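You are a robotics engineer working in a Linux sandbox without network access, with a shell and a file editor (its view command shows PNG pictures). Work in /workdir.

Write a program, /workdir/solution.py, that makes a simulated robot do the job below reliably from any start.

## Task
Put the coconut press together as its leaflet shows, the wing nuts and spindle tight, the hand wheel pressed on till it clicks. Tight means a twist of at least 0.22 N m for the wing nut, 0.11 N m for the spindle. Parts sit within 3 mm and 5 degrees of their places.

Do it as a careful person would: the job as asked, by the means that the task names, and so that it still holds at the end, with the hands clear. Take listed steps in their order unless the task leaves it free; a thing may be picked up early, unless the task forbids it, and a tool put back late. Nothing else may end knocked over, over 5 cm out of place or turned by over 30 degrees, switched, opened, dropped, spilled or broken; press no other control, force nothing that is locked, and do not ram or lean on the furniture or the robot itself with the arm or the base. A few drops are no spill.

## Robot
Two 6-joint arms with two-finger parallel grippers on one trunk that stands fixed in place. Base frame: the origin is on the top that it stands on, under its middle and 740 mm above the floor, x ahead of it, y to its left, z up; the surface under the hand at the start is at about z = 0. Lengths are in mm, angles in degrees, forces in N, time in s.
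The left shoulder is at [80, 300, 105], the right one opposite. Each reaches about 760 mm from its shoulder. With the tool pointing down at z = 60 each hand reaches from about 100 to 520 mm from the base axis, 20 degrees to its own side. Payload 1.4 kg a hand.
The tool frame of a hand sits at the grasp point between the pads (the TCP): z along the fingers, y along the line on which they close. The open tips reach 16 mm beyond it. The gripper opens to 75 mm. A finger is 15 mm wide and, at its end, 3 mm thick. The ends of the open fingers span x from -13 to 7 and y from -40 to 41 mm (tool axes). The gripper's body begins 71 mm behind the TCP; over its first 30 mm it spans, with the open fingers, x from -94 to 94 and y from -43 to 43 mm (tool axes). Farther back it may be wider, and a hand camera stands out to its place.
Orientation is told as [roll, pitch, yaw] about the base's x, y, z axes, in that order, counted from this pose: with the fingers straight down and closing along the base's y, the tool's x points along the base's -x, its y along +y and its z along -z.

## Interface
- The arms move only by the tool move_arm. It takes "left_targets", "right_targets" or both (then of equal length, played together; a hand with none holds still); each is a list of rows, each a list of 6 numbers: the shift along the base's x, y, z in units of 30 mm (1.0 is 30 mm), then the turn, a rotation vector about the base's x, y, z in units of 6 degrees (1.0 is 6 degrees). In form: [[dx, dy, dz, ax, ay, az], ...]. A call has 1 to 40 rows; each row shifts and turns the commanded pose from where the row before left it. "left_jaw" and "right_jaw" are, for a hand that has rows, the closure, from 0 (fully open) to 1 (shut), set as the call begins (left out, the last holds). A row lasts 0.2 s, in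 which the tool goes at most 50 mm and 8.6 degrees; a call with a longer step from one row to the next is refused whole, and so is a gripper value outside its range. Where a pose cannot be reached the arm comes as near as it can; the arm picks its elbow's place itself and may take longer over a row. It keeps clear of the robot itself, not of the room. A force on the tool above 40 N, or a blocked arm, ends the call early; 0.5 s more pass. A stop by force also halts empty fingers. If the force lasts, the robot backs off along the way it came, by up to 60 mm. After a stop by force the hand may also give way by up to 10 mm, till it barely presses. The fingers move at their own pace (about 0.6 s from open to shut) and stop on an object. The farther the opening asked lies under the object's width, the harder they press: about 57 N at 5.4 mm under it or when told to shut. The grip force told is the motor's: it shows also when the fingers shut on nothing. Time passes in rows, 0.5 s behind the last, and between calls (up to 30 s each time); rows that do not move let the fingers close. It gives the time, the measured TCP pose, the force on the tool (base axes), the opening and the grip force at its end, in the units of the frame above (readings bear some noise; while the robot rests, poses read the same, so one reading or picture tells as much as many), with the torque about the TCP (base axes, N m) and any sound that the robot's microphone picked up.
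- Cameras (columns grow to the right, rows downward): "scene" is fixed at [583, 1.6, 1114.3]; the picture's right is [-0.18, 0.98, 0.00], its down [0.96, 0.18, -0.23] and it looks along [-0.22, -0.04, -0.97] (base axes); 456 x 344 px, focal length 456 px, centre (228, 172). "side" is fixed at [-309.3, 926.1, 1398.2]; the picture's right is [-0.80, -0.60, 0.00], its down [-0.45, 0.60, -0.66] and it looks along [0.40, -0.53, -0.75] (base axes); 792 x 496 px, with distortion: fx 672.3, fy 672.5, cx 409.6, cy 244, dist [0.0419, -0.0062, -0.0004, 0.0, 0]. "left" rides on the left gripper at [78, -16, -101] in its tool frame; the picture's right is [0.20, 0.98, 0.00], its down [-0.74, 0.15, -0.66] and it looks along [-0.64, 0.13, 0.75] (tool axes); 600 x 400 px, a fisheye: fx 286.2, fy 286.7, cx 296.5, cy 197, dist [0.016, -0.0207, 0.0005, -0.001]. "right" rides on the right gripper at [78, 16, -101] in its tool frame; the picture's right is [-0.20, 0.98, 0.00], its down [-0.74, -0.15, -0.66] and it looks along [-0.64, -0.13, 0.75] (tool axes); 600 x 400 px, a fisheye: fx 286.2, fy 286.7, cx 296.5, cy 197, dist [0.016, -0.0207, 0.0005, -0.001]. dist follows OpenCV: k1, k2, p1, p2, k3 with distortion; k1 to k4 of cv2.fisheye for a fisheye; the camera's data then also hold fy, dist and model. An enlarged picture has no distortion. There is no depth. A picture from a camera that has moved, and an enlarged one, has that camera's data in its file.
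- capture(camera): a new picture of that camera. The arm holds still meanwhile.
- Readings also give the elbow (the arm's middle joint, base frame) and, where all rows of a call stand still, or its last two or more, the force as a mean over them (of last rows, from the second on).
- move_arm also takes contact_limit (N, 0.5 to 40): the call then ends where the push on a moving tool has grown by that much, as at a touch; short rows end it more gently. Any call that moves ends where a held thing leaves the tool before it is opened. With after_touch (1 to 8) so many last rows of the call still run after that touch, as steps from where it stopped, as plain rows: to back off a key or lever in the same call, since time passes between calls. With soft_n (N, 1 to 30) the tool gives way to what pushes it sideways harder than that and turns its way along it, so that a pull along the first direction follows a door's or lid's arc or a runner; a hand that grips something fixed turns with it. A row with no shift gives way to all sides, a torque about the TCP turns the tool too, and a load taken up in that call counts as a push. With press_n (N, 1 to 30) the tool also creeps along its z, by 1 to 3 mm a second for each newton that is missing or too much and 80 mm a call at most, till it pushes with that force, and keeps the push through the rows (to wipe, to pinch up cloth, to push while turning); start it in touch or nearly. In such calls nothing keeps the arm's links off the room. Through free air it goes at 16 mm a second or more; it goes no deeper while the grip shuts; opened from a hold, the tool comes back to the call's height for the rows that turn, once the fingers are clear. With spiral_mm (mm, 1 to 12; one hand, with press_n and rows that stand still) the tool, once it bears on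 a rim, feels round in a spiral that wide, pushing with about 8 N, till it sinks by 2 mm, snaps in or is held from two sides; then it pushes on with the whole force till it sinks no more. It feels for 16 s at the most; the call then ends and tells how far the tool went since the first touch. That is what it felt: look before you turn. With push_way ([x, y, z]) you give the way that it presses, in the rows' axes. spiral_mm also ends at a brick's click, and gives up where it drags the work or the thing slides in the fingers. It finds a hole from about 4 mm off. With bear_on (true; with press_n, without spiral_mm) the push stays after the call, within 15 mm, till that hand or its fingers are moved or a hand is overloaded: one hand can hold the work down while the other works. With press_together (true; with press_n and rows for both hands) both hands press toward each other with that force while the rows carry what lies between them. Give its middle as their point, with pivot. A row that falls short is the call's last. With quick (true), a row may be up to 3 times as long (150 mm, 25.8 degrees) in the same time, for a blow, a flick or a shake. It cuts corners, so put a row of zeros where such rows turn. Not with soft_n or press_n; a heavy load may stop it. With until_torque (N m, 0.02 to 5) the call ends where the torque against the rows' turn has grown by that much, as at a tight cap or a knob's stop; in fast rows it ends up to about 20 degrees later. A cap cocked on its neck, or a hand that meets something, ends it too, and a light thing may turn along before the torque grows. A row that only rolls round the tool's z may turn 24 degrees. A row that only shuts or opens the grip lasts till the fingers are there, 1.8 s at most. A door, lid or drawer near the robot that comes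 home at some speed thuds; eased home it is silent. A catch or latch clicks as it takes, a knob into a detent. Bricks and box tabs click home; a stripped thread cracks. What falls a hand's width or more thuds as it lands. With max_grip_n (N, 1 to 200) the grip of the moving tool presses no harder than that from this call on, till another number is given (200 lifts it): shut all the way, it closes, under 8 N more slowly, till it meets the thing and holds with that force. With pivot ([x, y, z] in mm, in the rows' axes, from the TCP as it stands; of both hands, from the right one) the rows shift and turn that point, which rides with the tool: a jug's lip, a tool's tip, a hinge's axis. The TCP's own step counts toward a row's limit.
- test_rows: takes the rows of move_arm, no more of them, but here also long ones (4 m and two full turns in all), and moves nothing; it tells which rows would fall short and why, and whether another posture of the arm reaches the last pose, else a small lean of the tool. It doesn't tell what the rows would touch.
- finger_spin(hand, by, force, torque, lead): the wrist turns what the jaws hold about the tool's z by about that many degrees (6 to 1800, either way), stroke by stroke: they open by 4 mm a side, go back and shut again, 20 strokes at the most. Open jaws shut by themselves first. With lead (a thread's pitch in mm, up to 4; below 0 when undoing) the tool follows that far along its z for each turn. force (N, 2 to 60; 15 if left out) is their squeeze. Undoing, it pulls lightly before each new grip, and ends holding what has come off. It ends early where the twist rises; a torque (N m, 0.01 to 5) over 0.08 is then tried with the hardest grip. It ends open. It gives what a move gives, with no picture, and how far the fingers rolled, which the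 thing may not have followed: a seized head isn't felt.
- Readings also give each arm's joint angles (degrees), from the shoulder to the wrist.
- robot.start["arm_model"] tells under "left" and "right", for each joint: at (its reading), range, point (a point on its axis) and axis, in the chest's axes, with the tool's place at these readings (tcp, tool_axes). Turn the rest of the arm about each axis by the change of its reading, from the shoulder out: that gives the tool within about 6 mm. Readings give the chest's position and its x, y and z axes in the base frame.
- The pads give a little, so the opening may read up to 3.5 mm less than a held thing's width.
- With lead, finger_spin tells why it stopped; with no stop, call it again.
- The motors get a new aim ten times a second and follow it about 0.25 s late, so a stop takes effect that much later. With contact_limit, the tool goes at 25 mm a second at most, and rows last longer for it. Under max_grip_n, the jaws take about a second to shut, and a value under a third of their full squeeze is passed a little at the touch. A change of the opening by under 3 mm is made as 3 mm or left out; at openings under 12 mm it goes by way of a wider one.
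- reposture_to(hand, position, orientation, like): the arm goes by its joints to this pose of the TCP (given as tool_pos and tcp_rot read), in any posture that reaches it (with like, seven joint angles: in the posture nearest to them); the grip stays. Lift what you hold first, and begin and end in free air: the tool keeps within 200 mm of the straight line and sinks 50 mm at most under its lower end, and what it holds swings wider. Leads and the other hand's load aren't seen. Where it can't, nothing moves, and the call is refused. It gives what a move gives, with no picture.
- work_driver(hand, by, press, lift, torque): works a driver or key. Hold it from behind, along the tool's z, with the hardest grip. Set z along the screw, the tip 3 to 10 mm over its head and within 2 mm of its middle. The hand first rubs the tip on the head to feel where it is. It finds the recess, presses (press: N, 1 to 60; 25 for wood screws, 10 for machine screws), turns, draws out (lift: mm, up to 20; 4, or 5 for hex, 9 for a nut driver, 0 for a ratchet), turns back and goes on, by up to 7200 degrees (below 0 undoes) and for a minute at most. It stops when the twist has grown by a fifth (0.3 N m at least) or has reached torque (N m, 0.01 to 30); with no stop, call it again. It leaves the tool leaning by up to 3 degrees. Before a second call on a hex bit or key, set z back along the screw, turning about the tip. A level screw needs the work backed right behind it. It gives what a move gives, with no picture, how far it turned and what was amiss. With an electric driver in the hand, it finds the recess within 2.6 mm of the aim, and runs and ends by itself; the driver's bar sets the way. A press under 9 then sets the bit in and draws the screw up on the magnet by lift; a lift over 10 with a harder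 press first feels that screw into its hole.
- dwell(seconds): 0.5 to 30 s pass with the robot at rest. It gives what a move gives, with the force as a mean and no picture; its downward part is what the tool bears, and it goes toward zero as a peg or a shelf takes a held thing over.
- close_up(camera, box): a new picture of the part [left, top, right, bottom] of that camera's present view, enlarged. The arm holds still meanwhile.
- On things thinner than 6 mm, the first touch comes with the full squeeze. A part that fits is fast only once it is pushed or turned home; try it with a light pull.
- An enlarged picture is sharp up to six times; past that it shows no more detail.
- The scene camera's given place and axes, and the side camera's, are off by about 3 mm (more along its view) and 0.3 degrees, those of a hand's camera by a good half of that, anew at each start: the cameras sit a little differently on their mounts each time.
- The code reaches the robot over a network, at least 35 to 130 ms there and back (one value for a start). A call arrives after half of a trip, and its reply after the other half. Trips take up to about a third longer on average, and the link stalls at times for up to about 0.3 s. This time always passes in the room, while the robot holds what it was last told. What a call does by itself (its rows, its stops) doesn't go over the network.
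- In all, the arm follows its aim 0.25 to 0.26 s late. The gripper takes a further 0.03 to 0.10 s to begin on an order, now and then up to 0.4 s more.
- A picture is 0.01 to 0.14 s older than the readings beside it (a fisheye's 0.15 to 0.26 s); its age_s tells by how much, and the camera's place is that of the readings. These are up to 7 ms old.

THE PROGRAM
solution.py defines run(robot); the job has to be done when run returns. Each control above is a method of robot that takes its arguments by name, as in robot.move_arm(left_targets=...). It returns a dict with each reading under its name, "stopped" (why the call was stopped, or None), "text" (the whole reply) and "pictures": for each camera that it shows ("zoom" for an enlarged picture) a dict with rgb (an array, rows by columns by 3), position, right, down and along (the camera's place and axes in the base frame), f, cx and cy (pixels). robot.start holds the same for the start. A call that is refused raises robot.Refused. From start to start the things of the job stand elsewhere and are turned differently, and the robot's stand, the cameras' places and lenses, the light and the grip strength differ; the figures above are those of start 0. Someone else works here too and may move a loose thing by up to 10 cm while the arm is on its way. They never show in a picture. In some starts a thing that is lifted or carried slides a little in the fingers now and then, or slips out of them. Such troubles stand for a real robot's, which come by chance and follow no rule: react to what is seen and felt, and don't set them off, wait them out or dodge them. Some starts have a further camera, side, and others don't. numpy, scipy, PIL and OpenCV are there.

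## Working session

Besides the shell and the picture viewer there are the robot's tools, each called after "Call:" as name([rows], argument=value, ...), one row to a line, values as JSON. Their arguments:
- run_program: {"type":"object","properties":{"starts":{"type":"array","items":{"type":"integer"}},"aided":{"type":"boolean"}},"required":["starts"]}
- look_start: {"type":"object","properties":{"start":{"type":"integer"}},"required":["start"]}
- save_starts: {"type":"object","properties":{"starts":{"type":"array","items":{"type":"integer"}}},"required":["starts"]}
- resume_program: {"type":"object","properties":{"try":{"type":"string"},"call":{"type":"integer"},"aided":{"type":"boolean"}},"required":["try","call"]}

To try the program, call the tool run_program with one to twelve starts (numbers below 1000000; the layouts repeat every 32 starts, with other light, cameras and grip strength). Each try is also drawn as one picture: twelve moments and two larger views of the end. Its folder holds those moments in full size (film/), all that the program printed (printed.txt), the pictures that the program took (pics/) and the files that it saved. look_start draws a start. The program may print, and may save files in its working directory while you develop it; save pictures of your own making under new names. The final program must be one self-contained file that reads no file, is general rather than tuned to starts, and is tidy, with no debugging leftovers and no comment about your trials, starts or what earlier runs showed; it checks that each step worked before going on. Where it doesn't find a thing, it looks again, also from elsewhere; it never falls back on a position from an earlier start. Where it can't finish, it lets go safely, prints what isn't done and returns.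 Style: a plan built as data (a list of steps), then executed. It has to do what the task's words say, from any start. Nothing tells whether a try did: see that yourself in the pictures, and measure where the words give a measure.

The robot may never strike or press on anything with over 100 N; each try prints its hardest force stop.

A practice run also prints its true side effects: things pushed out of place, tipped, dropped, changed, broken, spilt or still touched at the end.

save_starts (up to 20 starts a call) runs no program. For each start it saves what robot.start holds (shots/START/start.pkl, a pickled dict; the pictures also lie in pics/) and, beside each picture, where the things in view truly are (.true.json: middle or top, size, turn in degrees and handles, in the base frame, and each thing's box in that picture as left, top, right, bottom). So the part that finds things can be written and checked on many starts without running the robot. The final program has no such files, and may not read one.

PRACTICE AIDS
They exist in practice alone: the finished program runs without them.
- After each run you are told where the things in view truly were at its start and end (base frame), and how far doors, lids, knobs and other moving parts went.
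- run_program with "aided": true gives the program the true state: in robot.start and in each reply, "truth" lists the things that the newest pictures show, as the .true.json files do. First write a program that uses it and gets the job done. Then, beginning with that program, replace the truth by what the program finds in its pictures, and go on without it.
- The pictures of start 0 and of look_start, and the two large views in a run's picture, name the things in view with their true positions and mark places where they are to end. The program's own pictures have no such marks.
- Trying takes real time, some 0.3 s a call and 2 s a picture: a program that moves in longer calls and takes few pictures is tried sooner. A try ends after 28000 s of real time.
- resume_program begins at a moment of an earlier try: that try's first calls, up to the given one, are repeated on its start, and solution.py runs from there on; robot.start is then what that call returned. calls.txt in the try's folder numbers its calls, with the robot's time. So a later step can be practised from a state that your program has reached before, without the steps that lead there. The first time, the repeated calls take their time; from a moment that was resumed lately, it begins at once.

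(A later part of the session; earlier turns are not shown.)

```bash
cd /workdir && cat src/60_world* src/40_belief*
```

```text
# ---------------------------------------------------------------- the things on the table, and looking at them

CELL = 4.0
AREA = np.stack(np.meshgrid(np.arange(-80, 800, CELL), np.arange(-800, 760, CELL), indexing="ij"), -1)
ARM_FOOT = Shape([(0, 0, [(0, 0, 0), (55, 0, 0), (55, 55, 0), (51, 85, 0), (51, 135, 0), (0, 150, 0)])],
                 [np.vstack([box((-34, 34), (-101, 101), (0, 46)), box((-24, 24), (-91, 91), (55,))])])
MAST = turned((0, 0, 0), (50, 0, 0), (50, 90, 0), (32, 100, 0), (32, 500, 0), (0, 500, 0))


def distance_from(place):
    """How far each cell of the table lies from a place."""
    return np.linalg.norm(AREA - place[:2], axis=2)


class Survey:
    """A whole picture, read for where on the table each colour lies."""

    def __init__(self, view, eye, shapes, balls):
        self.view, self.eye, self.back = view, eye, inv(eye)
        self.open = np.ones(view.size[::-1], np.uint8)
        self._pixels, self._maps = {}, {}
        centres = apply(self.back, balls[:, :3])
        for centre, radius in zip(centres, balls[:, 3]):
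            if np.linalg.norm(centre) > 1.6 * radius:
                across = unit(np.cross(centre, X))
                self.cover(centre + circle(radius + 1, 0, 10)[:, :2] @ [across, unit(np.cross(centre, across))])
        for shape, pose in shapes:
            self.cover_shape(shape, pose)
        self.colours = view.colours()
        uv, inside = self.pixels(0)
        top = view.sample(self.colours, uv[inside & (view.sample(self.open, uv) > 0)][::5])
        self.top, self.bare = np.zeros((2, *AREA.shape[:2]), np.uint8)
        if len(top) > 100:
            self.colours[..., :3] -= np.median(top[(top[:, 0] < np.percentile(top[:, 0], 12) + 0.1), :3], axis=0)
            labels, _ = ndimage.label(ndimage.binary_opening(self.map("table", 0) > 0.6, iterations=3))
            self.bare[:] = (labels > 0) & (np.bincount(labels.ravel())[labels] > 400)
            cells = np.argwhere(self.bare)
            if len(cells):
                cv2.fillConvexPoly(self.top, cv2.convexHull(cells[:, ::-1].astype(np.int32)), 1)

    def cover(self, points):
        points = points[unit(points)[:, 2] > 0.2]
        if len(points) > 2:
            outline = self.view.project(points).clip(-4000, 4000).round().astype(np.int32)
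            cv2.fillConvexPoly(self.open, cv2.convexHull(outline), 0)
            self._maps.clear()

    def cover_shape(self, shape, pose):
        for piece in shape.pieces:
            self.cover(apply(self.back @ pose, piece))

    def pixels(self, z):
        if z not in self._pixels:
            points = apply(self.back, np.dstack([AREA, np.full(AREA.shape[:2], z)])).astype(np.float32)
            self._pixels[z] = self.view.project(points).astype(np.float32), self.view.shows(points, 1)
        return self._pixels[z]

    def map(self, colour, z):
        """For each cell at height z, how much it shows the colour (None: whether it is in sight)."""
        if (colour, z) not in self._maps:
            share = self.open.astype(np.float32)
            if colour:
                middle, spread = COLOURS[colour]
                like = np.exp(-(((self.colours - middle) / spread) ** 4).sum(2))
                share *= np.maximum(like, 0.8 * (colour in GLOSSY) * (self.view.rgb.min(2) > 225))
            uv, inside = self.pixels(z)
            self._maps[colour, z] = cv2.remap(share, uv, None, cv2.INTER_LINEAR) * inside
        return self._maps[colour, z]

    def mean(self, colour, points):
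        """For each cell as the origin, the mean of the colour's map at the points."""
        total, (rows, columns) = np.zeros(AREA.shape[:2], np.float32), AREA.shape[:2]
        for i, j, k in np.round(points / [CELL, CELL, 8]).astype(int):
            total[max(-i, 0):rows - max(i, 0), max(-j, 0):columns - max(j, 0)] += \
                self.map(colour, 8.0 * k)[max(i, 0):rows - max(-i, 0), max(j, 0):columns - max(-j, 0)]
        return total / len(points)

    def likely(self, kind, rest, count, within):
        """The places where the colours suit a part best: (score, x, y, yaw)."""
        period, best, yaws = kind.period(rest), 0, 0
        for yaw in np.arange(0, period, np.clip(900 / kind.shape.radius, 5, 22.5)) if period > 60 else [0]:
            T, score = flat(0, 0, yaw), self.top * within
            for colour, points in kind.marks(rest):
                points = apply(T, points)
                if colour == "table":
                    score = score * ((self.mean(colour, points) + 0.12) / (self.mean(None, points) + 0.2)) ** 2
                else:
                    score = score * self.mean(colour, points) / (0.6 * self.mean(None, points) + 0.4)
            best, yaws = np.maximum(best, score), np.where(score > best, yaw, yaws)
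        best, found = cv2.GaussianBlur(best, (0, 0), 0.8), []
        for _ in range(count):
            at = np.unravel_index(best.argmax(), best.shape)
            found.append((best[at], *AREA[at], yaws[at]))
            best[distance_from(AREA[at]) < max(0.6 * kind.shape.radius, 25)] = 0
        return found


class World:
    FLOOR = np.diag(np.square([0.12, 0.12, 0.2, 0.06, 0.06, 0.06]))

    def __init__(self, robot):
        self.robot, self.belief = robot, Belief()
        self.arms = [Arm(robot, name, self.belief) for name in ("left", "right")]
        self.arms[0].other, self.arms[1].other = self.arms[::-1]
        self.fixed = [Thing(self.belief, name).put(View(picture).pose, [3.5, 3.5, 5, 0.35, 0.35, 0.35])
                      for name, picture in robot.start["pictures"].items() if name in ("scene", "side")]
        self.lenses = {name: View(picture) for name, picture in robot.start["pictures"].items()}
        self.things = {name: Thing(self.belief, name, KINDS[name.split()[-1]]) for name in
                       ("stand", "leaflet", "pan", "crossbar", "piston", "sieve", "bag", "cylinder", "block",
                        "beaker", "wheel", "first nut", "second nut", "spindle")}
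        self.fixtures = [(ARM_FOOT, flat(*arm.base[:2])) for arm in self.arms] + [(MAST, flat(0, 0))]
        self.top, self.bare, self.warm = np.zeros((3, *AREA.shape[:2]), np.uint8)
        self.hope = np.ones(AREA.shape[:2])         # where a missing thing may be
        self.odd = np.zeros(AREA.shape[:2], bool)   # where something unknown was seen
        self.vain = collections.defaultdict(list)   # where each camera has looked for each thing in vain
        self.clutter, self.ghosts = [], {}
        self.met = {name: set() for name in self.lenses}

    def __getitem__(self, name):
        return self.things[name]

    def shapes(self, but=()):
        return self.fixtures + [(thing.shape, thing.pose()) for thing in self.things.values()
                                if thing.known and thing not in but]

    def obstacles(self, but=()):
        """The shapes, and also the clutter and the last places of lost things."""
        return self.shapes(but) + self.clutter + [ghost for thing, ghost in self.ghosts.items() if not thing.known]

    def screen(self, camera, but):
        back = inv(camera.pose())
        balls = placed(back, np.vstack([arm.bulk() for arm in self.arms]))
        balls = balls[np.linalg.norm(balls[:, :3], axis=1) > 1.5 * balls[:, 3]]
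        balls[:, 3] = 1.2 * balls[:, 3] + 1
        return Screen([(shape, back @ pose) for shape, pose in self.shapes(but)], balls)

    def picture(self, camera, points=None):
        """A new picture: the whole view, or a close-up of the points. None if they are out of view."""
        if points is None:
            return View(self.robot.capture(camera=camera.name)["pictures"][camera.name])
        lens, points = self.lenses[camera.name], apply(inv(camera.pose()), points)
        points = points[lens.shows(points, 0)]
        if len(points) < 2:
            return None
        uv = lens.project(points)
        shape = np.ones(2) if lens.fisheye else lens.size / lens.size.min()
        least = max(120 * lens.f[0] / np.linalg.norm(points.mean(0)), lens.size.min() / 6)
        half = np.minimum(max(least, *(1.15 * np.ptp(uv, axis=0) / shape)) * shape, lens.size) / 2
        if lens.fisheye and half[0] > 150:
            return self.picture(camera)
        middle = ((uv.min(0) + uv.max(0)) / 2).clip(half, lens.size - half)
        corners = np.r_[middle - half, middle + half].round().astype(int).tolist()
        return View(self.robot.close_up(camera=camera.name, box=corners)["pictures"]["zoom"])

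    def fit(self, view, camera, thing, company=(), stirred=False):
        pose, spread = thing.seen_from(camera, stirred)
        members = [(other.shape, inv(thing.pose()) @ other.pose()) for other in (thing, *company)]
        fit = Fit(view, members, pose, self.screen(camera, (thing, *company)))
        fit.search(spread)
        fit.refine(spread)
        return fit

    def learn(self, camera, thing, fit, loose=1.0):
        self.belief.learn(lambda: inv(camera.pose()) @ thing.pose(), thing.keys + camera.keys,
                          fit.pose, fit.H, fit.pull, self.FLOOR * loose ** 2)

    def survey(self, camera, view=None):
        return Survey(view or self.picture(camera), camera.pose(), self.shapes(),
                      np.vstack([arm.bulk() for arm in self.arms]))

    def stand_up(self, thing, rest, x, y, yaw, sigma):
        """Take a thing to lie on the table there."""
        turns_ = np.array([1, 1, 0, 0, 0, min(1.5, 50 / thing.shape.radius) * (thing.kind.period(rest) > 0)])
        thing.put(flat(x, y, yaw) @ rest, sigma * turns_ + [0, 0, 0.2, 0.05, 0.05, 0], play=4 * turns_)

    def examine(self, camera, kind, rest, x, y, yaw):
        """Look closely at a place where a part may lie; gives the best fit and its place, or None."""
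        back, period, large = inv(camera.pose()), kind.period(rest), kind.shape.radius > 100
        corners = np.vstack([apply(flat(x, y, yaw + turn) @ rest, 1.1 * kind.shape.corners)
                             for turn in ((0, 180) if large else (0, 90, 180, 270))])
        view = self.picture(camera, corners if kind.doubt < 100 else None)
        if view is None:
            return None
        angles = np.add.outer(np.arange(0, period, 90), np.arange(-12, 13, 3)) if large else np.arange(0, period or 1, 7.5)
        poses = [back @ flat(x, y, yaw + angle) @ rest for angle in angles.ravel()]
        steps = np.linspace(-kind.doubt, kind.doubt, max(15 if period else 25, int(kind.doubt / 2.5)))
        rough, found = Fit(view, [(kind.shape, frame())], poses[0], self.screen(camera, ())), []
        probe = Thing(self.belief, "probe", kind)
        for pose in rough.rank(poses, box(steps, steps, (0,)) @ back[:3, :3].T):
            T = camera.pose() @ pose @ inv(rest)
            if len(found) < 3 and all(abs(wrap(yaw_of(T) - place[3], period)) > 20 for _, place in found):
                place = (rest, T[0, 3], T[1, 3], yaw_of(T))
                self.stand_up(probe, *place, 2.5)
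                found.append((self.fit(view, camera, probe), place))
        fit, place = max(found, key=lambda entry: entry[0].match * entry[0].count / (entry[0].count + 40), default=(0, 0))
        trace("examine", camera.name, [k for k in KINDS if KINDS[k] is kind][0], fit and fit.match, fit and fit.share, fit and fit.count, place and place[1:], fit=fit or None)
        return (fit, place) if fit and fit.match > 0.55 and fit.share > (0.4 if large else 0.6) else None

    def adopt(self, camera, thing, fit, place):
        self.stand_up(thing, *place, 25)
        self.learn(camera, thing, fit)
        self.met[camera.name].add(thing)
        thing.sure = False

    def find(self, camera, things):
        """Search the camera's whole view for things whose place is not known."""
        survey, fixed = self.survey(camera), camera in self.fixed
        near = distance_from(camera.pose()[:2, 3]) < (2000 if fixed else 330)
        for thing in things:
            trust = near * 0.7 ** sum(distance_from(at) < 25 for at in self.vain[camera, thing])
            places = sorted(((score, k, *place) for k, rest in enumerate(thing.kind.rests)
                             for score, *place in survey.likely(thing.kind, rest, 3, trust)), reverse=True)
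            places = [place for place in places if place[0] > max(0.17, 0.6 * places[0][0])]
            found = [(score, self.examine(camera, thing.kind, thing.kind.rests[k], *at)) for score, k, *at in places]
            merit, best = max(((score * best[0].match ** 2, best) for score, best in found if best),
                              key=lambda entry: entry[0], default=(0, None))
            trace("find", camera.name, thing.name, merit, [place[0] for place in places])
            if merit > 0.17:
                self.adopt(camera, thing, *best)
                survey.cover_shape(thing.shape, thing.pose())
            elif fixed:
                self.vain[camera, thing] += [place[2:4] for place in places]
        seen, plain = near * survey.map(None, 0), near * survey.map("table", 0)
        self.hope = np.minimum(self.hope, 1 - 0.93 * plain) if fixed else self.hope * (1 - 0.7 * seen - 0.25 * plain)
        self.odd |= ndimage.binary_opening(seen - plain > 0.6) & ndimage.binary_fill_holes(survey.bare)
        self.bare |= survey.bare * near
        if fixed:
            self.top |= survey.top
            if self["stand"].known:
                self.warm |= sum(survey.map(colour, 16.0) for colour in ("wood", "brass", "red")) > 0.4

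    def note_clutter(self):
        """Take large wooden or painted things that are not of the job as mounds in the way."""
        for thing in self.things.values():
            if thing.known and thing.parent is None and thing.name != "leaflet":
                outside = thing.shape.distance(apply(inv(thing.pose()), np.insert(AREA, 2, 8, 2).reshape(-1, 3)))
                self.warm &= outside.reshape(self.warm.shape) > 16
        warm = ndimage.binary_closing(self.warm, iterations=3) & (self.bare == 0) & (self.top > 0)
        labels, count = ndimage.label(ndimage.binary_opening(warm, iterations=3))
        self.clutter = []
        for k in range(1, count + 1):
            depth = ndimage.distance_transform_edt(ndimage.binary_fill_holes(labels == k)) * CELL
            if (depth > 0).sum() > 700 and depth.max() > 30:
                tiers = [(AREA[depth > inset], z) for inset, z in ((0, 0), (0, 30), (20, 90))]
                hull = [(x, y, z) for cells, z in tiers for x, y in cells[ConvexHull(cells).vertices]]
                self.clutter.append((Shape([], [hull]), frame()))
                trace("clutter", np.min(hull, 0), np.max(hull, 0))

    def lose(self, thing):
        """Forget a thing's place; it is likeliest to be near there."""
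        at = thing.middle()
        for camera in self.fixed:
            self.vain[camera, thing] = [at] * 2
        self.hope = np.maximum(self.hope, 0.05 + np.exp(-(distance_from(at) / 130) ** 2))
        self.ghosts.pop(thing, None)
        if thing.sure and thing.parent is None:
            self.ghosts[thing] = (thing.shape, thing.pose())
        trace("lose", thing.name, at)
        thing.local = thing.parent = None

    def confirm(self, camera, thing):
        """Check that a thing lies on the table as thought: true, false, or None if it cannot be told.

        If it does not, it gets the place near by where it is seen, or is lost.
        """
        match = self.look_at(camera, thing)
        if match is None:
            return None
        if match < 0.8:
            T, local, thing.local = thing.pose(), thing.local, None
            at = apply(T, thing.shape.centre * Z)[:2]
            found = [self.examine(camera, thing.kind, rest, *at, yaw_of(T)) for rest in thing.kind.rests]
            best, thing.local = max(filter(None, found), key=lambda entry: entry[0].match, default=None), local
            if best and best[0].match > match + 0.1:
                self.adopt(camera, thing, *best)
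                return False
            if not match:
                self.lose(thing)
                for other in (camera, *self.fixed):
                    if not thing.known:
                        self.find(other, [thing])
                if not thing.known and thing.name == "stand":
                    thing.local = local
                return False
        thing.sure = True
        return True

    def recognise(self, view, camera, thing, loose=1.0):
        """Measure a thing in a picture; gives how well it matches, zero if it is not there, None if it is hidden."""
        fit, (pose, spread) = self.fit(view, camera, thing), thing.seen_from(camera)
        if fit.count < 25:
            return None
        stirred = thing.play.any() and (fit.match < 0.85 or fit.surprise(pose, spread + self.FLOOR) > 25)
        if stirred:
            other = self.fit(view, camera, thing, stirred=True)
            fit = other if other.count >= 25 and other.match > fit.match - 0.02 else fit
        surprise = fit.surprise(pose, spread + self.FLOOR * loose ** 2)
        trace("look", camera.name, thing.name, fit.match, fit.count, between(pose, fit.pose), surprise, fit=fit)
        if fit.match < 0.5:
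            return 0.0 if fit.share > 0.3 else None
        if stirred and surprise > 25:
            self.belief.loosen(thing.name, thing.play)
        self.learn(camera, thing, fit, loose)
        return fit.match

    def look(self, camera, things, points):
        """Measure things in one close-up of the points; gives for each what recognise gives."""
        view = self.picture(camera, points)
        return [view and self.recognise(view, camera, thing) for thing in things]

    def look_at(self, camera, thing, others=()):
        """Measure a thing close up, after the others in the same picture."""
        return self.look(camera, [*others, thing], apply(thing.pose(), thing.shape.corners))[-1]

    def read_sign(self, camera, thing):
        """See which way a part's sign points, and take that as its turn; false if the sign is not seen."""
        sign = thing.kind.sign
        view = self.picture(camera, apply(thing.pose(), circle(np.abs(sign.corners).max(), 0, 12)))
        if not (view and self.recognise(view, camera, thing)):
            return False
        pose = thing.seen_from(camera)[0]
        fit = Fit(view, [(sign, frame())], pose, self.screen(camera, ()))
        for fit.pose in fit.rank(pose @ turns(3), box(*[(-1.5, 0, 1.5)] * 2, (0,)) @ pose[:3, :3].T)[:1]:
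            fit.refine(np.eye(6))
        turn = yaw_of(inv(pose) @ fit.pose)
        trace("sign", camera.name, fit.match, fit.share, fit.count, turn, fit=fit)
        if fit.match < 0.6 or fit.share < 0.5:
            return False
        if abs(turn) > 5:
            thing.local = thing.local @ flat(0, 0, turn)
            self.belief.loosen(thing.name, [0.3, 0.3, 0, 0, 0, 2])
            self.recognise(view, camera, thing)
        return True

    def in_view(self, camera):
        """The things in a camera's view, apart from those in a hand, from the largest in it to the smallest."""
        lens, back, sizes = self.lenses[camera.name], inv(camera.pose()), []
        for thing in self.things.values():
            if thing.known and thing.name != "leaflet" and not isinstance(thing.parent, Arm):
                points = apply(back @ thing.pose(), thing.shape.corners)
                shown = lens.shows(points, 20).mean()
                sizes.append((shown * thing.shape.radius / np.linalg.norm(points.mean(0)), thing.name))
        return [self[name] for size, name in sorted(sizes, reverse=True) if size > 0.055]

    def orient(self, arm):
        """Learn where the hand truly is from all that its camera sees, and check on that; true if it worked."""
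        view, things, doubted = self.picture(arm.camera), self.in_view(arm.camera), []
        if things and not arm.calibrated:
            fit = self.fit(view, arm.camera, things[0], things[1:7])
            trace("orient", arm.name, fit.match, fit.count, between(things[0].seen_from(arm.camera)[0], fit.pose), fit=fit)
            if fit.match < 0.45 or fit.count < 100:
                return False
            self.learn(arm.camera, things[0], fit, 10)
        for rank, thing in enumerate(things):
            if rank < 4 or thing.parent is None:
                fit = self.fit(view, arm.camera, thing)
                trace("around", arm.name, thing.name, fit.match, fit.share, fit.count, between(thing.seen_from(arm.camera)[0], fit.pose), fit=fit)
                if fit.match > 0.55 and fit.count > 30:
                    self.learn(arm.camera, thing, fit, 2)
                if thing.parent is None and fit.share > 0.7 and (fit.match < 0.5 or not thing.sure):
                    doubted.append(thing)
        for thing in doubted if arm.calibrated else ():
            self.confirm(arm.camera, thing)
        return bool(things)

    def check_mount(self, arm):
        """Learn how the camera sits on the hand from the edges of the open fingers."""
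        fingers = Thing(self.belief, arm.name + " fingers", Kind(make_fingers(), {})).put(frame(), [0.01] * 6, arm)
        pose, spread = fingers.seen_from(arm.camera)
        fit = Fit(self.picture(arm.camera), [(fingers.shape, frame())], pose, Screen([], np.zeros((0, 4))))
        fit.search(spread)
        fit.refine(spread)
        trace("mount", arm.name, fit.match, fit.count, between(pose, fit.pose), fit=fit)
        if fit.match > 0.5:
            self.learn(arm.camera, fingers, fit, 3)
# ---------------------------------------------------------------- what is known, and how well

class Trouble(Exception):
    """A step went wrong in a way that another try may mend."""


MISHAPS = (Trouble, ValueError, IndexError, RuntimeError, cv2.error)


class Belief:
    """A Kalman filter over named blocks of small corrections."""

    def __init__(self):
        self.x, self.P, self.at = np.zeros(0), np.zeros((0, 0)), {}

    def __getitem__(self, key):
        return self.x[self.at[key]]

    def restart(self, key, sigma, J=None):
        """Set a block to zero, uncertain by sigma (or by a covariance) on top of what J takes from the others."""
        sigma = np.asarray(sigma, float)
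        if key not in self.at:
            self.at[key] = slice(len(self.x), len(self.x) + len(sigma))
            self.x, self.P = np.pad(self.x, (0, len(sigma))), np.pad(self.P, (0, len(sigma)))
        at = self.at[key]
        J = np.zeros((len(sigma), len(self.x))) if J is None else np.pad(J, ((0, 0), (0, len(self.x) - J.shape[1])))
        cross = J @ self.P
        own = cross @ J.T + (np.diag(sigma ** 2) if sigma.ndim == 1 else sigma)
        self.x[at], self.P[at], self.P[:, at] = 0, cross, cross.T
        self.P[at, at] = own

    def loosen(self, key, sigma, keep=1.0):
        at = self.at[key]
        self.x[at] *= keep
        self.P[at] *= keep
        self.P[:, at] *= keep
        self.P[at, at] += np.diag(np.square(sigma))

    def slope(self, pose, keys):
        """The value of the function pose, and how it changes with the blocks named."""
        T, J = pose(), np.zeros((6, len(self.x)))
        for key in set(keys):
            for i in range(len(self.x))[self.at[key]]:
                self.x[i] += 1e-3
                J[:, i] = between(T, pose()) / 1e-3
                self.x[i] -= 1e-3
        return T, J

    def learn(self, pose, keys, found, H, pull, floor):
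        """Take in a fit: pose() was found at found, with information H and the remaining pull."""
        soften = np.linalg.inv(np.eye(6) + H @ floor)
        H, pull, before = soften @ H, soften @ pull, self.x.copy()
        for _ in range(3):
            T, J = self.slope(pose, keys)
            gain = self.P @ J.T @ np.linalg.inv(np.eye(6) + H @ J @ self.P @ J.T)
            self.x = before + gain @ (H @ (between(T, found) + J @ (self.x - before)) + pull)
        self.P = self.P - gain @ H @ J @ self.P
        self.P = (self.P + self.P.T) / 2


class Thing:
    """Something with a pose: in the room, or on a parent that carries it along."""

    def __init__(self, belief, name, kind=None):
        self.belief, self.name, self.kind = belief, name, kind
        self.shape = kind.shape if kind else None
        self.local = self.parent = None
        self.sure = False                           # whether a hand's camera has seen it where it is
        self.play = np.zeros(6)                     # how far it may shift unnoticed

    @property
    def known(self):
        return self.local is not None and getattr(self.parent, "known", True)

    @property
    def keys(self):
        return [self.name] + (self.parent.keys if self.parent else [])

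    def pose(self):
        if self.local is None:
            raise Trouble(f"the {self.name} is lost")
        T = nudge(self.local, self.belief[self.name])
        return self.parent.pose() @ T if self.parent else T

    def middle(self):
        return apply(self.pose(), self.shape.centre)

    def put(self, local, sigma, parent=None, play=(0,) * 6):
        self.local, self.parent, self.play = local, parent, np.array(play, float)
        self.belief.restart(self.name, sigma)
        return self

    def hang_on(self, parent, sigma, play):
        """Change the parent; the pose stays, and gets less sure by sigma."""
        above = parent.pose if parent else frame
        local, J = self.belief.slope(lambda: inv(above()) @ self.pose(), self.keys + (parent.keys if parent else []))
        self.local, self.parent, self.play = local, parent, np.array(play, float)
        self.belief.restart(self.name, sigma, J)

    def seen_from(self, other, stirred=False):
        """The pose in the other's frame and its covariance; if stirred, as if it had shifted by its play."""
        T, J = self.belief.slope(lambda: inv(other.pose()) @ self.pose(), self.keys + other.keys)
        own = J[:, self.belief.at[self.name]] * self.play * stirred
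        return T, J @ self.belief.P @ J.T + own @ own.T
```

```bash
cd /workdir && cat src/30_view* src/20_parts*
```

```text
# ---------------------------------------------------------------- pictures

class View:
    """One picture with its lens; pose is the camera's frame (right, down, along) as told."""

    def __init__(self, picture):
        self.f = np.array([picture["f"], picture.get("fy", picture["f"])])
        self.centre = np.array([picture["cx"], picture["cy"]]) - 0.5
        self.dist, self.fisheye = picture.get("dist"), picture.get("model") == "fisheye"
        u, _, v = np.linalg.svd(np.c_[picture["right"], picture["down"], picture["along"]])
        self.pose = frame(picture["position"], u @ v)
        self._develop(picture["rgb"].astype(np.float32))

    def _develop(self, rgb):
        self.rgb, self.size = rgb, np.array(rgb.shape[1::-1])
        level = np.log(rgb * np.float32(110 / max(np.percentile(rgb[::4, ::4], 75), 20)) + 22)
        grey = level.mean(2)
        tone = np.dstack([grey, 1.2 * (level[..., 0] - level[..., 2]), 1.6 * (level[..., 1] - grey)])
        self.tone = cv2.GaussianBlur(tone, (0, 0), 0.7)
        self._strength, self._halved = None, None

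    def halved(self, times=1):
        """The same view with half as many pixels each way."""
        if times <= 0 or self.size.min() < 80:
            return self
        if self._halved is None:
            small = self._halved = copy.copy(self)
            small.f, small.centre = self.f / 2, self.centre / 2
            small._develop(cv2.pyrDown(self.rgb))
        return self._halved.halved(times - 1)

    def colours(self):
        level = np.log(cv2.GaussianBlur(self.rgb, (0, 0), 0.6) + 8)
        red, green, blue = np.moveaxis(level, 2, 0)
        grey = level.mean(2)
        detail = cv2.blur(np.abs(grey - cv2.blur(grey, (5, 5))).clip(0, 0.12), (13, 13))
        return np.dstack([red - blue, green - (red + blue) / 2, grey, detail])

    def project(self, points):
        """Pixels of points that are given in the camera's frame."""
        xy, z, k = points[..., :2], points[..., 2:], self.dist
        if self.fisheye:
            r = np.linalg.norm(xy, axis=-1, keepdims=True) + 1e-9
            t = np.arctan2(r, z).clip(0, 1.45)
            uv = xy / r * t * (1 + t * t * (k[0] + t * t * (k[1] + t * t * (k[2] + t * t * k[3]))))
        else:
            uv = xy / np.maximum(z, 1e-3)
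            if k is not None:
                r2 = (uv ** 2).sum(-1, keepdims=True).clip(0, 2)
                uv = (uv * (1 + r2 * (k[0] + r2 * (k[1] + r2 * k[4])) + 2 * (uv @ [k[3], k[2]])[..., None])
                      + r2 * np.array([k[3], k[2]]))
        return uv * self.f + self.centre

    def shows(self, points, margin=3):
        uv = self.project(points)
        inside = ((uv > margin) & (uv < self.size - 1 - margin)).all(-1) & (points[..., 2] > 10)
        if self.fisheye:
            inside &= unit(points)[..., 2] > 0.5
        return inside

    def slopes(self, points):
        """How the pixels move with the points (n x 2 x 3)."""
        uv = self.project(points)
        return np.stack([(self.project(points + 0.01 * e) - uv) / 0.01 for e in (X, Y, Z)], -1)

    def sample(self, image, uv):
        shape = uv.shape[:-1]
        uv = uv.reshape(-1, 2).astype(np.float32)
        uv = np.vstack([uv, np.zeros((512 - len(uv) % 512, 2), np.float32)]).reshape(-1, 512, 2)
        out = cv2.remap(image, uv, None, cv2.INTER_LINEAR, borderMode=cv2.BORDER_REPLICATE)
        return out.reshape(-1, *image.shape[2:])[:np.prod(shape)].reshape(*shape, *image.shape[2:])

    def find_edges(self, uv, normals, reach):
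        """For each pixel, how far along its normal the likeliest edge lies, and how clear that is."""
        s = np.arange(-np.ceil(1.6 * reach + 2), np.ceil(1.6 * reach + 2) + 0.1, 0.5)
        along = normals[:, ::-1] * [1, -1]
        line = uv[:, None] + s[:, None] * normals[:, None]
        tone = sum(self.sample(self.tone, line + t * along[:, None]) for t in (-1.4, 0, 1.4)) / 3
        step = np.linalg.norm(tone[:, 2:] - tone[:, :-2], axis=2)
        s, mid = s[2:-2], step[:, 1:-1]
        peak = (mid >= step[:, :-2]) & (mid > step[:, 2:])
        merit = np.where(peak, mid / (mid + 0.12) * np.exp(-0.5 * (s / reach) ** 2), 0)
        k, rows = merit.argmax(1), np.arange(len(uv))
        a, b, c = step[rows, k], step[rows, k + 1], step[rows, k + 2]
        offset = s[k] + 0.25 * ((a - c) / np.minimum(a - 2 * b + c, -1e-6)).clip(-1, 1)
        return offset, np.where(peak[rows, k], ((b - 0.015) / 0.04).clip(0, 1), 0)

    def strength(self):
        """Edge strength above its surroundings, for eight directions of the normal, spread over a few pixels."""
        if self._strength is None:
            gx, gy = (cv2.Sobel(self.tone, cv2.CV_32F, *d) / 8 for d in ((1, 0), (0, 1)))
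            xx, xy, yy = (cv2.GaussianBlur((a * b).sum(2), (0, 0), 0.8) for a, b in ((gx, gx), (gx, gy), (gy, gy)))
            size = np.sqrt(xx + yy + 1e-12)
            clear, maps = ((size - 0.015) / (size + 0.05)).clip(0), []
            for a in np.arange(8) * np.pi / 4:
                m = clear * (((xx - yy) * float(np.cos(a)) + 2 * xy * float(np.sin(a))) / size ** 2).clip(0) ** 2
                m = cv2.GaussianBlur(m, (0, 0), 1.2)
                maps.append(m - 0.8 * cv2.blur(m, (25, 25)))
            self._strength = np.array(maps)
        return self._strength

    def score(self, uv, normals):
        """Mean edge strength under sets of pixels (... x n x 2) with the given normals (n x 2)."""
        way = np.round(np.arctan2(normals[..., 1], normals[..., 0]) * 8 / np.pi).astype(int) % 8
        u, v = np.moveaxis(np.round(uv).astype(int), -1, 0)
        inside = (u >= 0) & (u < self.size[0]) & (v >= 0) & (v < self.size[1])
        return (self.strength()[way, v * inside, u * inside] * inside).mean(-1)

    def edges_of(self, shape, pose, spacing):
        """The edges of a shape at pose that face the camera: points (camera frame), normals, edge numbers."""
        eye = inv(pose)[:3, 3]
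        points, ways, edge = shape.outline(eye)
        seen = apply(pose, points)
        step = self.project(seen + 0.1 * ways @ pose[:3, :3].T) - self.project(seen)
        run = np.cumsum(np.linalg.norm(step, axis=1).clip(0, 1) * 10 * shape.STEP / spacing)
        keep = np.flatnonzero((np.diff(np.floor(run), prepend=0) > 0) & self.shows(seen))
        keep = keep[~shape.hides(points[keep], eye)]
        return seen[keep], unit(step[keep])[:, ::-1] * [1, -1], edge[keep]

    def motion(self, points, pivot):
        """How pixels move when their points are nudged about the pivot (n x 2 x 6)."""
        slopes = self.slopes(points)
        return np.concatenate([slopes, np.radians(np.cross((points - pivot)[:, None], slopes))], 2)


class Screen:
    """What stands in a camera's way, in its frame: placed shapes and balls (x, y, z, radius)."""

    def __init__(self, shapes, balls):
        self.shapes, self.balls = [(shape, inv(pose)) for shape, pose in shapes], balls

    def hides(self, points):
        length = np.linalg.norm(points, axis=1, keepdims=True)
        centres, radii = self.balls[:, :3], self.balls[:, 3]
        along = ((points / length) @ centres.T).clip(0, length)
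        square = (centres ** 2).sum(1) - 2 * along * ((points / length) @ centres.T) + along ** 2
        hidden = (square < radii ** 2).any(1)
        for shape, back in self.shapes:
            hidden[~hidden] = shape.hides(apply(back, points[~hidden]), back[:3, 3])
        return hidden


class Fit:
    """Shapes that belong together, laid on the edges of a picture.

    pose is their frame in the camera's; spread is its covariance before the picture was seen.
    """
    MODEL_ERROR = 0.25

    def __init__(self, view, members, pose, screen):
        self.view, self.members, self.pose, self.screen = view, members, pose, screen
        self.count, self.match, self.H, self.pull = 0, 0.0, np.zeros((6, 6)), np.zeros(6)
        self.share = 0.0                            # how much of the first shape is in sight

    def visible(self, view, pose, spacing=3.0):
        placed = [(shape, pose @ offset) for shape, offset in self.members]
        found = []
        for k, (shape, where) in enumerate(placed):
            points, normals, edge = view.edges_of(shape, where, spacing)
            keep = ~Screen(placed[:k] + placed[k + 1:], np.zeros((0, 4))).hides(points)
            found.append((points[keep], normals[keep], edge[keep] + 1000 * k))
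        points, normals, edge = (np.concatenate(column) for column in zip(*found))
        keep = ~self.screen.hides(points)
        self.share = keep.sum() / max(len(keep), 1) * view.shows(apply(pose, self.members[0][0].corners), 0).mean()
        return points[keep], normals[keep], edge[keep]

    def rank(self, poses, shifts):
        """The poses, each under the shift that suits it best, from the best match to the worst."""
        size = self.members[0][0].radius * self.view.f[0] / np.linalg.norm(self.pose[:3, 3])
        view, found = self.view.halved(int(np.log2(max(size / 36, 1)))), []
        for pose in poses:
            points, normals, _ = self.visible(view, pose)
            if len(points) > 8:
                scores = view.score(view.project(points + shifts[:, None]), normals) / (1 + 15 / len(points))
                found.append((scores.max(), shifted(pose, shifts[scores.argmax()])))
        return [pose for _, pose in sorted(found, key=lambda entry: -entry[0])]

    def search(self, spread):
        """Try many poses at random, from coarse to fine."""
        values, vectors = np.linalg.eigh(spread)
        root, random = vectors * np.sqrt(values.clip(0)), np.random.default_rng(0)
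        points, normals, _ = self.visible(self.view, self.pose, 8)
        if len(points) < 5:
            return
        motion = np.einsum("ni,nij->nj", normals, self.view.motion(points, self.pose[:3, 3]))
        wobble, taken = np.sqrt(((motion @ root) ** 2).sum(1).mean()), np.zeros(6)
        extent = np.ptp(self.view.project(points), axis=0).max()
        share = 1.0
        while share * wobble > 1.2:
            view = self.view.halved(int(np.log2(max(min(share * wobble / 2.5, extent / 50), 1))))
            points, normals, _ = self.visible(view, self.pose)
            if len(points) < 5:
                return
            pick = random.permutation(len(points))[:260]
            points, normals = points[pick].astype(np.float32), normals[pick]
            tries = random.normal(size=(2400 if share == 1 else 1000, 6)) * 1.2 * share
            tries[0] = 0
            moves = np.einsum("nij,kj->kni", view.motion(points, self.pose[:3, 3]), tries @ root.T, optimize=True)
            scores = view.score(view.project(points) + moves, normals)
            scores = (scores + 0.01) * np.exp(-((tries + taken) ** 2).sum(1) / 120)
            step = tries[scores.argmax()]
            self.pose, taken, share = nudge(self.pose, root @ step), taken + step, share / 2.5

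    def refine(self, spread):
        """Least squares on the nearest edges; each edge may lie a little off the model."""
        view, prior, start = self.view, np.linalg.inv(spread + 1e-4 * np.eye(6)), self.pose
        for round_, reach in enumerate((3, 2.2, 1.6, 1.4)):
            if round_ % 2 == 0:
                points, normals, edge = self.visible(view, self.pose)
                if len(points) < 12:
                    return
                local, edge = apply(inv(self.pose), points), np.unique(edge, return_inverse=True)[1]
            points = apply(self.pose, local)
            offset, clear = view.find_edges(view.project(points), normals, reach)
            A = np.einsum("ni,nij->nj", normals, view.motion(points, self.pose[:3, 3]))
            weight = clear / (1 + (offset / reach) ** 2) ** 2
            play = self.MODEL_ERROR * view.f[0] / np.linalg.norm(self.pose[:3, 3]) + 0.15
            sums = np.zeros((edge.max() + 1, 8))
            np.add.at(sums, edge, weight[:, None] * np.c_[A, offset, np.ones(len(A))])
            shared = sums[:, :6].T / (sums[:, 7] + play ** -2)
            self.H = A.T @ (weight[:, None] * A) - shared @ sums[:, :6]
            self.pull = A.T @ (weight * offset) - shared @ sums[:, 6]
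            step = np.linalg.solve(self.H + prior, self.pull + prior @ between(self.pose, start))
            self.pose, self.pull = nudge(self.pose, step), self.pull - self.H @ step
        self.count = len(points)
        self.match = np.mean(clear * (np.abs(offset - A @ step) < 0.9 + play))

    def surprise(self, pose, spread):
        """The squared distance of the fit from an expected pose, in standard deviations."""
        pull = self.H @ between(pose, self.pose) + self.pull
        return pull @ np.linalg.solve(self.H + self.H @ spread @ self.H + 1e-3 * np.eye(6), pull)
# ---------------------------------------------------------------- the parts' shapes

def loop(points):
    return list(points) + [points[0]]


def rectangle(x, y, z):
    return loop([(x[0], y[0], z), (x[1], y[0], z), (x[1], y[1], z), (x[0], y[1], z)])


def turned(*profile):
    return Shape([(0, 0, profile)])


def rounded_top(x, y, z, radius):
    """The upper and the upright edges of a block with rounded edges, as bends."""
    size, bends = np.array([x, y, z], float) + [radius, -radius], []
    for axis, angle in itertools.product(range(3), range(15, 360, 30)):
        before, out, after = (np.roll(rot(X * (angle + turn)) @ Y, axis) for turn in (-15, 0, 15))
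        ends = [np.where(out > 0.1, size[:, 1], np.where(out < -0.1, size[:, 0], size[:, k])) for k in (0, 1)]
        if out[2] > -0.1:
            bends.append((ends + radius * out, before, after))
    return bends


def bead(r, z, radius, first, last):
    return [(r + radius * np.cos(a), z + radius * np.sin(a), 0) for a in np.radians(np.arange(first, last + 1, 30))]


PLATE, DECK, SHOULDER, STUD_TOP, POST_X, RING_Y = 8.0, 52.0, 156.0, 182.0, 89.9, -102.8
CORNERS = list(itertools.product((-1, 1), repeat=2))


def make_stand():
    """Origin on the table midway between the posts; the beaker's ring lies along -y."""
    posts = [(s * POST_X, 0, [(9, DECK, 1), (9, SHOULDER, 1), (4.85, SHOULDER, 0), (4.85, STUD_TOP - 2.6, 0),
                              (4, STUD_TOP - 0.1, 1), (0, STUD_TOP - 0.1, 0)]) for s in (-1, 1)]
    pegs = [(50.25 * a, 50.25 * b, [(3.85, DECK, 1), (3.85, 58.4, 0), (1.2, 64, 1), (0, 64, 0)]) for a, b in CORNERS]
    ring = [(0, RING_Y, [(27.95, PLATE, 1), (27.95, 14, 1), (25.4, 14, 1), (23.45, 11.9, 1), (23.45, PLATE, 1)])]
    wood = np.array([(-111.7, 111.7), (-71.6, 79.75), (4, DECK)])
    plate = np.array([(-114.1, 114.1), (-134.1, 81.5), (-0.5, PLATE)])
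    return Shape(posts + pegs + ring, [box(*wood + [0.9, -0.9]), box(*plate + [0.5, -0.5])],
                 [rectangle((-111.4, 111.4), (-71.3, 79.5), PLATE + 0.4)],
                 rounded_top(*wood, 3.2) + rounded_top(*plate, 1.5))


def spout_pieces():
    """The blocks and lines of the pan's spout, which points along -y."""
    lines = [[(10.5 * s, -66, z), (10.5 * s, -98, z)] for s in (-1, 1) for z in (0, 13.7)]
    lines.append([(-10.5, -98, 13.7), (-10.5, -98, 0), (10.5, -98, 0), (10.5, -98, 13.7)])
    sides = (((-10.5, 10.5), 2.5), ((-10.5, -9), 13.7), ((9, 10.5), 13.7))
    return [box(x, (-98, -65), (0, z)) for x, z in sides], lines


def make_pan():
    dish = [(0, 0, 0), (65.6, 0, 1), (65.9, 20, 1), (63, 20, 1), (63, 4, 1), (4, 4, 1), (4, 9, 0), (1.5, 12, 1),
            (0, 12, 0)]
    studs = [(x, y, [(3, 4, 1), (3, 9, 0), (1.1, 12.6, 0)]) for x, y, _ in circle(52.1, 0, 6)]
    return Shape([(0, 0, dish)] + studs, *spout_pieces())


def make_crossbar():
    size = ((-105.7, 105.7), (-15.85, 15.85))
    boss = (0, 0, [(14.25, 12, 1), (14.25, 22, 1), (8.7, 22, 1), (7.5, 20.4, 0), (7.5, 12, 0)])
    holes = [(s * POST_X, 0, [(5.6, 11.9, 1), (5.6, 11.5, 0)]) for s in (-1, 1)]
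    lines = [rectangle(*size, z) for z in (0.4, 11.9)]
    lines += [[(105.7 * a, 15.85 * b, 0), (105.7 * a, 15.85 * b, 11.9)] for a, b in CORNERS]
    return Shape([boss] + holes, [box(*size, (0, 11.9))], lines)


def make_nut():
    """The wings lie along x."""
    wing = ((10.35, 4), (19.7, 8.4), (22.1, 20.9), (20.3, 23.6), (14.3, 23.7), (9.85, 16))
    faces = [[(s * x, y, z) for x, z in wing] for s in (-1, 1) for y in (-1.9, 1.9)]
    hub = [(5.25, 0, 0), (10.35, 0, 1), (10.35, 16, 1), (5.25, 16, 1), (5.25, 0, 0)]
    return Shape([(0, 0, hub)], [faces[0] + faces[1], faces[2] + faces[3]], faces)


def make_wheel():
    """Six lobes, one of them along x."""
    a = np.arange(73) * np.pi / 36
    rim = lambda r, z: np.c_[(r + 1.55 * np.cos(6 * a))[:, None] * np.c_[np.cos(a), np.sin(a)], np.full(73, z)]
    under, low, high, top = rim(24.4, 12.8), rim(25.75, 14.3), rim(25.75, 24.2), rim(24.5, 25.5)
    out = unit(np.cross(low[np.r_[1:73, 1]] - low[np.r_[71, 0:72]], Z))
    bends = [(under, -Z, out - Z), (low, out - Z, out), (high, out, out + Z), (top, out + Z, Z)]
    bends += [([low[k], high[k]], out[k] + out[k - 1], out[k] + out[k + 1]) for k in range(1, 72)]
    core = np.vstack([circle(26.2, z, 6) for z in (13.4, 25)])
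    return Shape([(0, 0, [(0, 0, 0), (10.8, 0, 0), (11.5, 0.7, 0), (11.5, 12.8, 0)])], [core], bends=bends)


def make_leaflet():
    """A board that leans back along x."""
    face = [(-96, -210, 3), (-96, 210, 3), (56, 210, 263), (56, -210, 263)]
    return Shape([], [face + [(x, y, z) for x, z in ((96, 0), (62, 260)) for y in (-210, 210)]], [loop(face)])


class Kind:
    """What a part looks like and how it may lie.

    colours: points in the part with the colour that they show;
    fold: how often it repeats in a turn about its z (0 for a round part);
    rests: the turns from upright in which it can lie on the table;
    doubt: how far from where its colours show it has to be looked for;
    sign: the one small piece, if any, by which its turn is told.
    """

    def __init__(self, shape, colours, fold=0, rests=((0, 0, 0),), doubt=None, sign=None):
        self.shape, self.fold, self.sign = shape, fold, sign
        self.doubt = doubt or np.clip(0.45 * shape.radius, 12, 32)
        self.colours = [(name, np.array(points, float)) for name, points in colours.items()]
        self.rests = [self._resting(rot(turn)) for turn in rests]

    def _resting(self, R):
        middle = R @ [0, 0, self.shape.centre[2]]
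        return frame((-middle[0], -middle[1], -(self.shape.corners @ R[2]).min()), R)

    def marks(self, rest):
        """The coloured points of the part lying at rest, and points of the table around it."""
        marks = [(name, apply(rest, points)) for name, points in self.colours]
        if all(name != "table" for name, _ in marks):
            z = marks[0][1][:, 2].mean()
            foot, ways = apply(rest, self.shape.corners)[:, :2], circle(1, 0, 16)[:, :2]
            foot = foot[(ways @ foot.T).argmax(1)] + (6 + z / 2) * ways
            foot = np.vstack([foot, foot[:1]])
            run = np.r_[0, np.cumsum(np.linalg.norm(np.diff(foot, axis=0), axis=1))]
            at = np.arange(16) / 16 * run[-1]
            marks.append(("table", np.c_[np.interp(at, run, foot[:, 0]), np.interp(at, run, foot[:, 1]), [z] * 16]))
        return marks

    def period(self, rest):
        """The turn on the table after which it looks the same (0: any)."""
        return 360 if rest[2, 2] ** 2 < 0.99 else 360 / self.fold if self.fold else 0


def rings(*sizes):
    return np.vstack([circle(r, z, 8) for r, z in sizes])


KINDS = {
    "stand": Kind(make_stand(), {"wood": box((-95, -45, 0, 45, 95), (-62, 0, 62), (DECK,)),
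                                 "pale": box((-95, -50, 50, 95), (-127, -110), (PLATE,))}, 1),
    "leaflet": Kind(make_leaflet(), {"print": [(-96 + 152 * t, y, 3 + 260 * t) for t in (0.1, 0.35, 0.6, 0.85)
                                               for y in (-180, -110, -35, 35, 110, 180)],
                                     "table": [(-108, y, 0) for y in range(-200, 201, 50)]
                                     + [(-85, y, 0) for y in (-235, -225, 225, 235)]},
                    fold=12, doubt=120),                    # it faces the robot, so few turns need trying
    "pan": Kind(make_pan(), {"pale": np.vstack([rings((58, 10), (25, 4)), box((-3, 3), (-75, -90), (6,))])}, 1,
                sign=Shape([], *spout_pieces())),
    "crossbar": Kind(make_crossbar(), {"red": box((-100, -70, -45, -25, 25, 45, 70, 100), (-9, 9), (10,))}, 2),
    "piston": Kind(turned((0, 0, 0), (42.4, 0, 0), (43.4, 3, 1), (43.4, 26, 1), (11.9, 26, 1), (11.9, 44.5, 1),
                          (10.5, 46, 1), (0, 46, 0)), {"blue": rings((37, 16), (18, 24))}),
    "sieve": Kind(turned((0, 0, 0), (43, 0, 1), (43, 3.4, 0), (41.4, 5, 0), (8, 5, 1), (8, 18, 1), (5, 21, 1),
                         (0, 21, 0)), {"brass": rings((37, 4), (18, 4))}),
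    "bag": Kind(turned((0, 0, 0), (35.5, 0, 0), (39.5, 3, 0), (40.6, 9, 0), (41.25, 22, 0), (40.7, 36, 0),
                       (39.5, 42, 0), (33, 46.4, 0), (20, 48.8, 0), (10.6, 51.9, 1), (10.6, 54, 0), (12.9, 65.7, 1),
                       (0, 65.7, 0)), {"cream": rings((33, 32), (16, 48))}),
    "cylinder": Kind(turned((45, 0, 0), *bead(46.4, 1.6, 1.5, -75, 45), (47, 3.2, 0), (47, 84.8, 0),
                            *bead(46.4, 86.4, 1.5, -45, 195), (45, 84.8, 0), (45, 0, 0)),
                     {"steel": rings((40, 20), (40, 72), (20, 48))}),
    "block": Kind(turned((0, 0, 0), (31.8, 0, 1), (31.8, 28, 1), (7.85, 28, 1), (7.4, 27, 0), (7.4, 2, 0)),
                  {"wood": rings((26, 16), (17, 24))}),
    "beaker": Kind(turned((0, 0, 0), (20.8, 0, 0), (22.5, 1.8, 0), (25.55, 36.9, 0), (26.3, 36.9, 1), (26.3, 38.9, 1),
                          (24.2, 38.9, 1), (21.3, 2.3, 1), (0, 2.3, 0)), {"grey": rings((17, 24), (8, 16))}),
    "wheel": Kind(make_wheel(), {"black": rings((19, 20), (8, 20))}, 6),
    "nut": Kind(make_nut(), {"brass": np.vstack([circle(7.5, 12, 6), box((-17, -12, 12, 17), (0,), (16,))])}, 2),
    "spindle": Kind(turned((0, 0, 0), (4.5, 0, 1), (6.7, 4, 0), (6.7, 50, 0), (13.8, 50, 1), (13.8, 63.7, 1),
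                           (4.95, 63.7, 0), (4.95, 73, 0), (3.6, 74.7, 1), (0, 74.7, 0)),
                    {"metal": np.vstack([box((0,), (0,), range(6, 72, 8)), box((0,), (-8, 8), (54, 60))])},
                    rests=((0, 81.7, 0),)),
}

# The middle and the spread of: red over blue, green over both and brightness (as logarithms,
# against the table top), and the amount of fine detail.
COLOURS = {
    "table": ((0, 0, -0.1, 0), (0.11, 0.055, 0.55, 1)),
    "wood": ((0.8, -0.07, -0.45, 0), (0.4, 0.11, 0.6, 1)),
    "brass": ((1.0, 0.15, -0.35, 0), (0.55, 0.14, 0.8, 1)),
    "red": ((1.15, -0.45, -0.7, 0), (0.6, 0.25, 0.65, 1)),
    "blue": ((-0.55, -0.05, -0.3, 0), (0.33, 0.1, 0.6, 1)),
    "pale": ((0.29, -0.045, 0.25, 0), (0.15, 0.06, 0.65, 1)),
    "cream": ((0.41, -0.02, 0.2, 0), (0.12, 0.05, 0.6, 1)),
    "grey": ((0.32, -0.04, -0.25, 0), (0.15, 0.06, 0.6, 1)),
    "black": ((0.26, -0.04, -1.15, 0), (0.18, 0.08, 0.5, 1)),
    "steel": ((0.08, -0.02, -0.75, 0.07), (0.18, 0.07, 0.55, 0.06)),
    "metal": ((0.23, -0.04, -0.25, 0.07), (0.15, 0.06, 0.95, 0.055)),
    "print": ((0.38, -0.04, 0, 0.07), (0.28, 0.12, 0.9, 0.052)),
}
GLOSSY = ("pale", "cream")                  # these may glare white
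```

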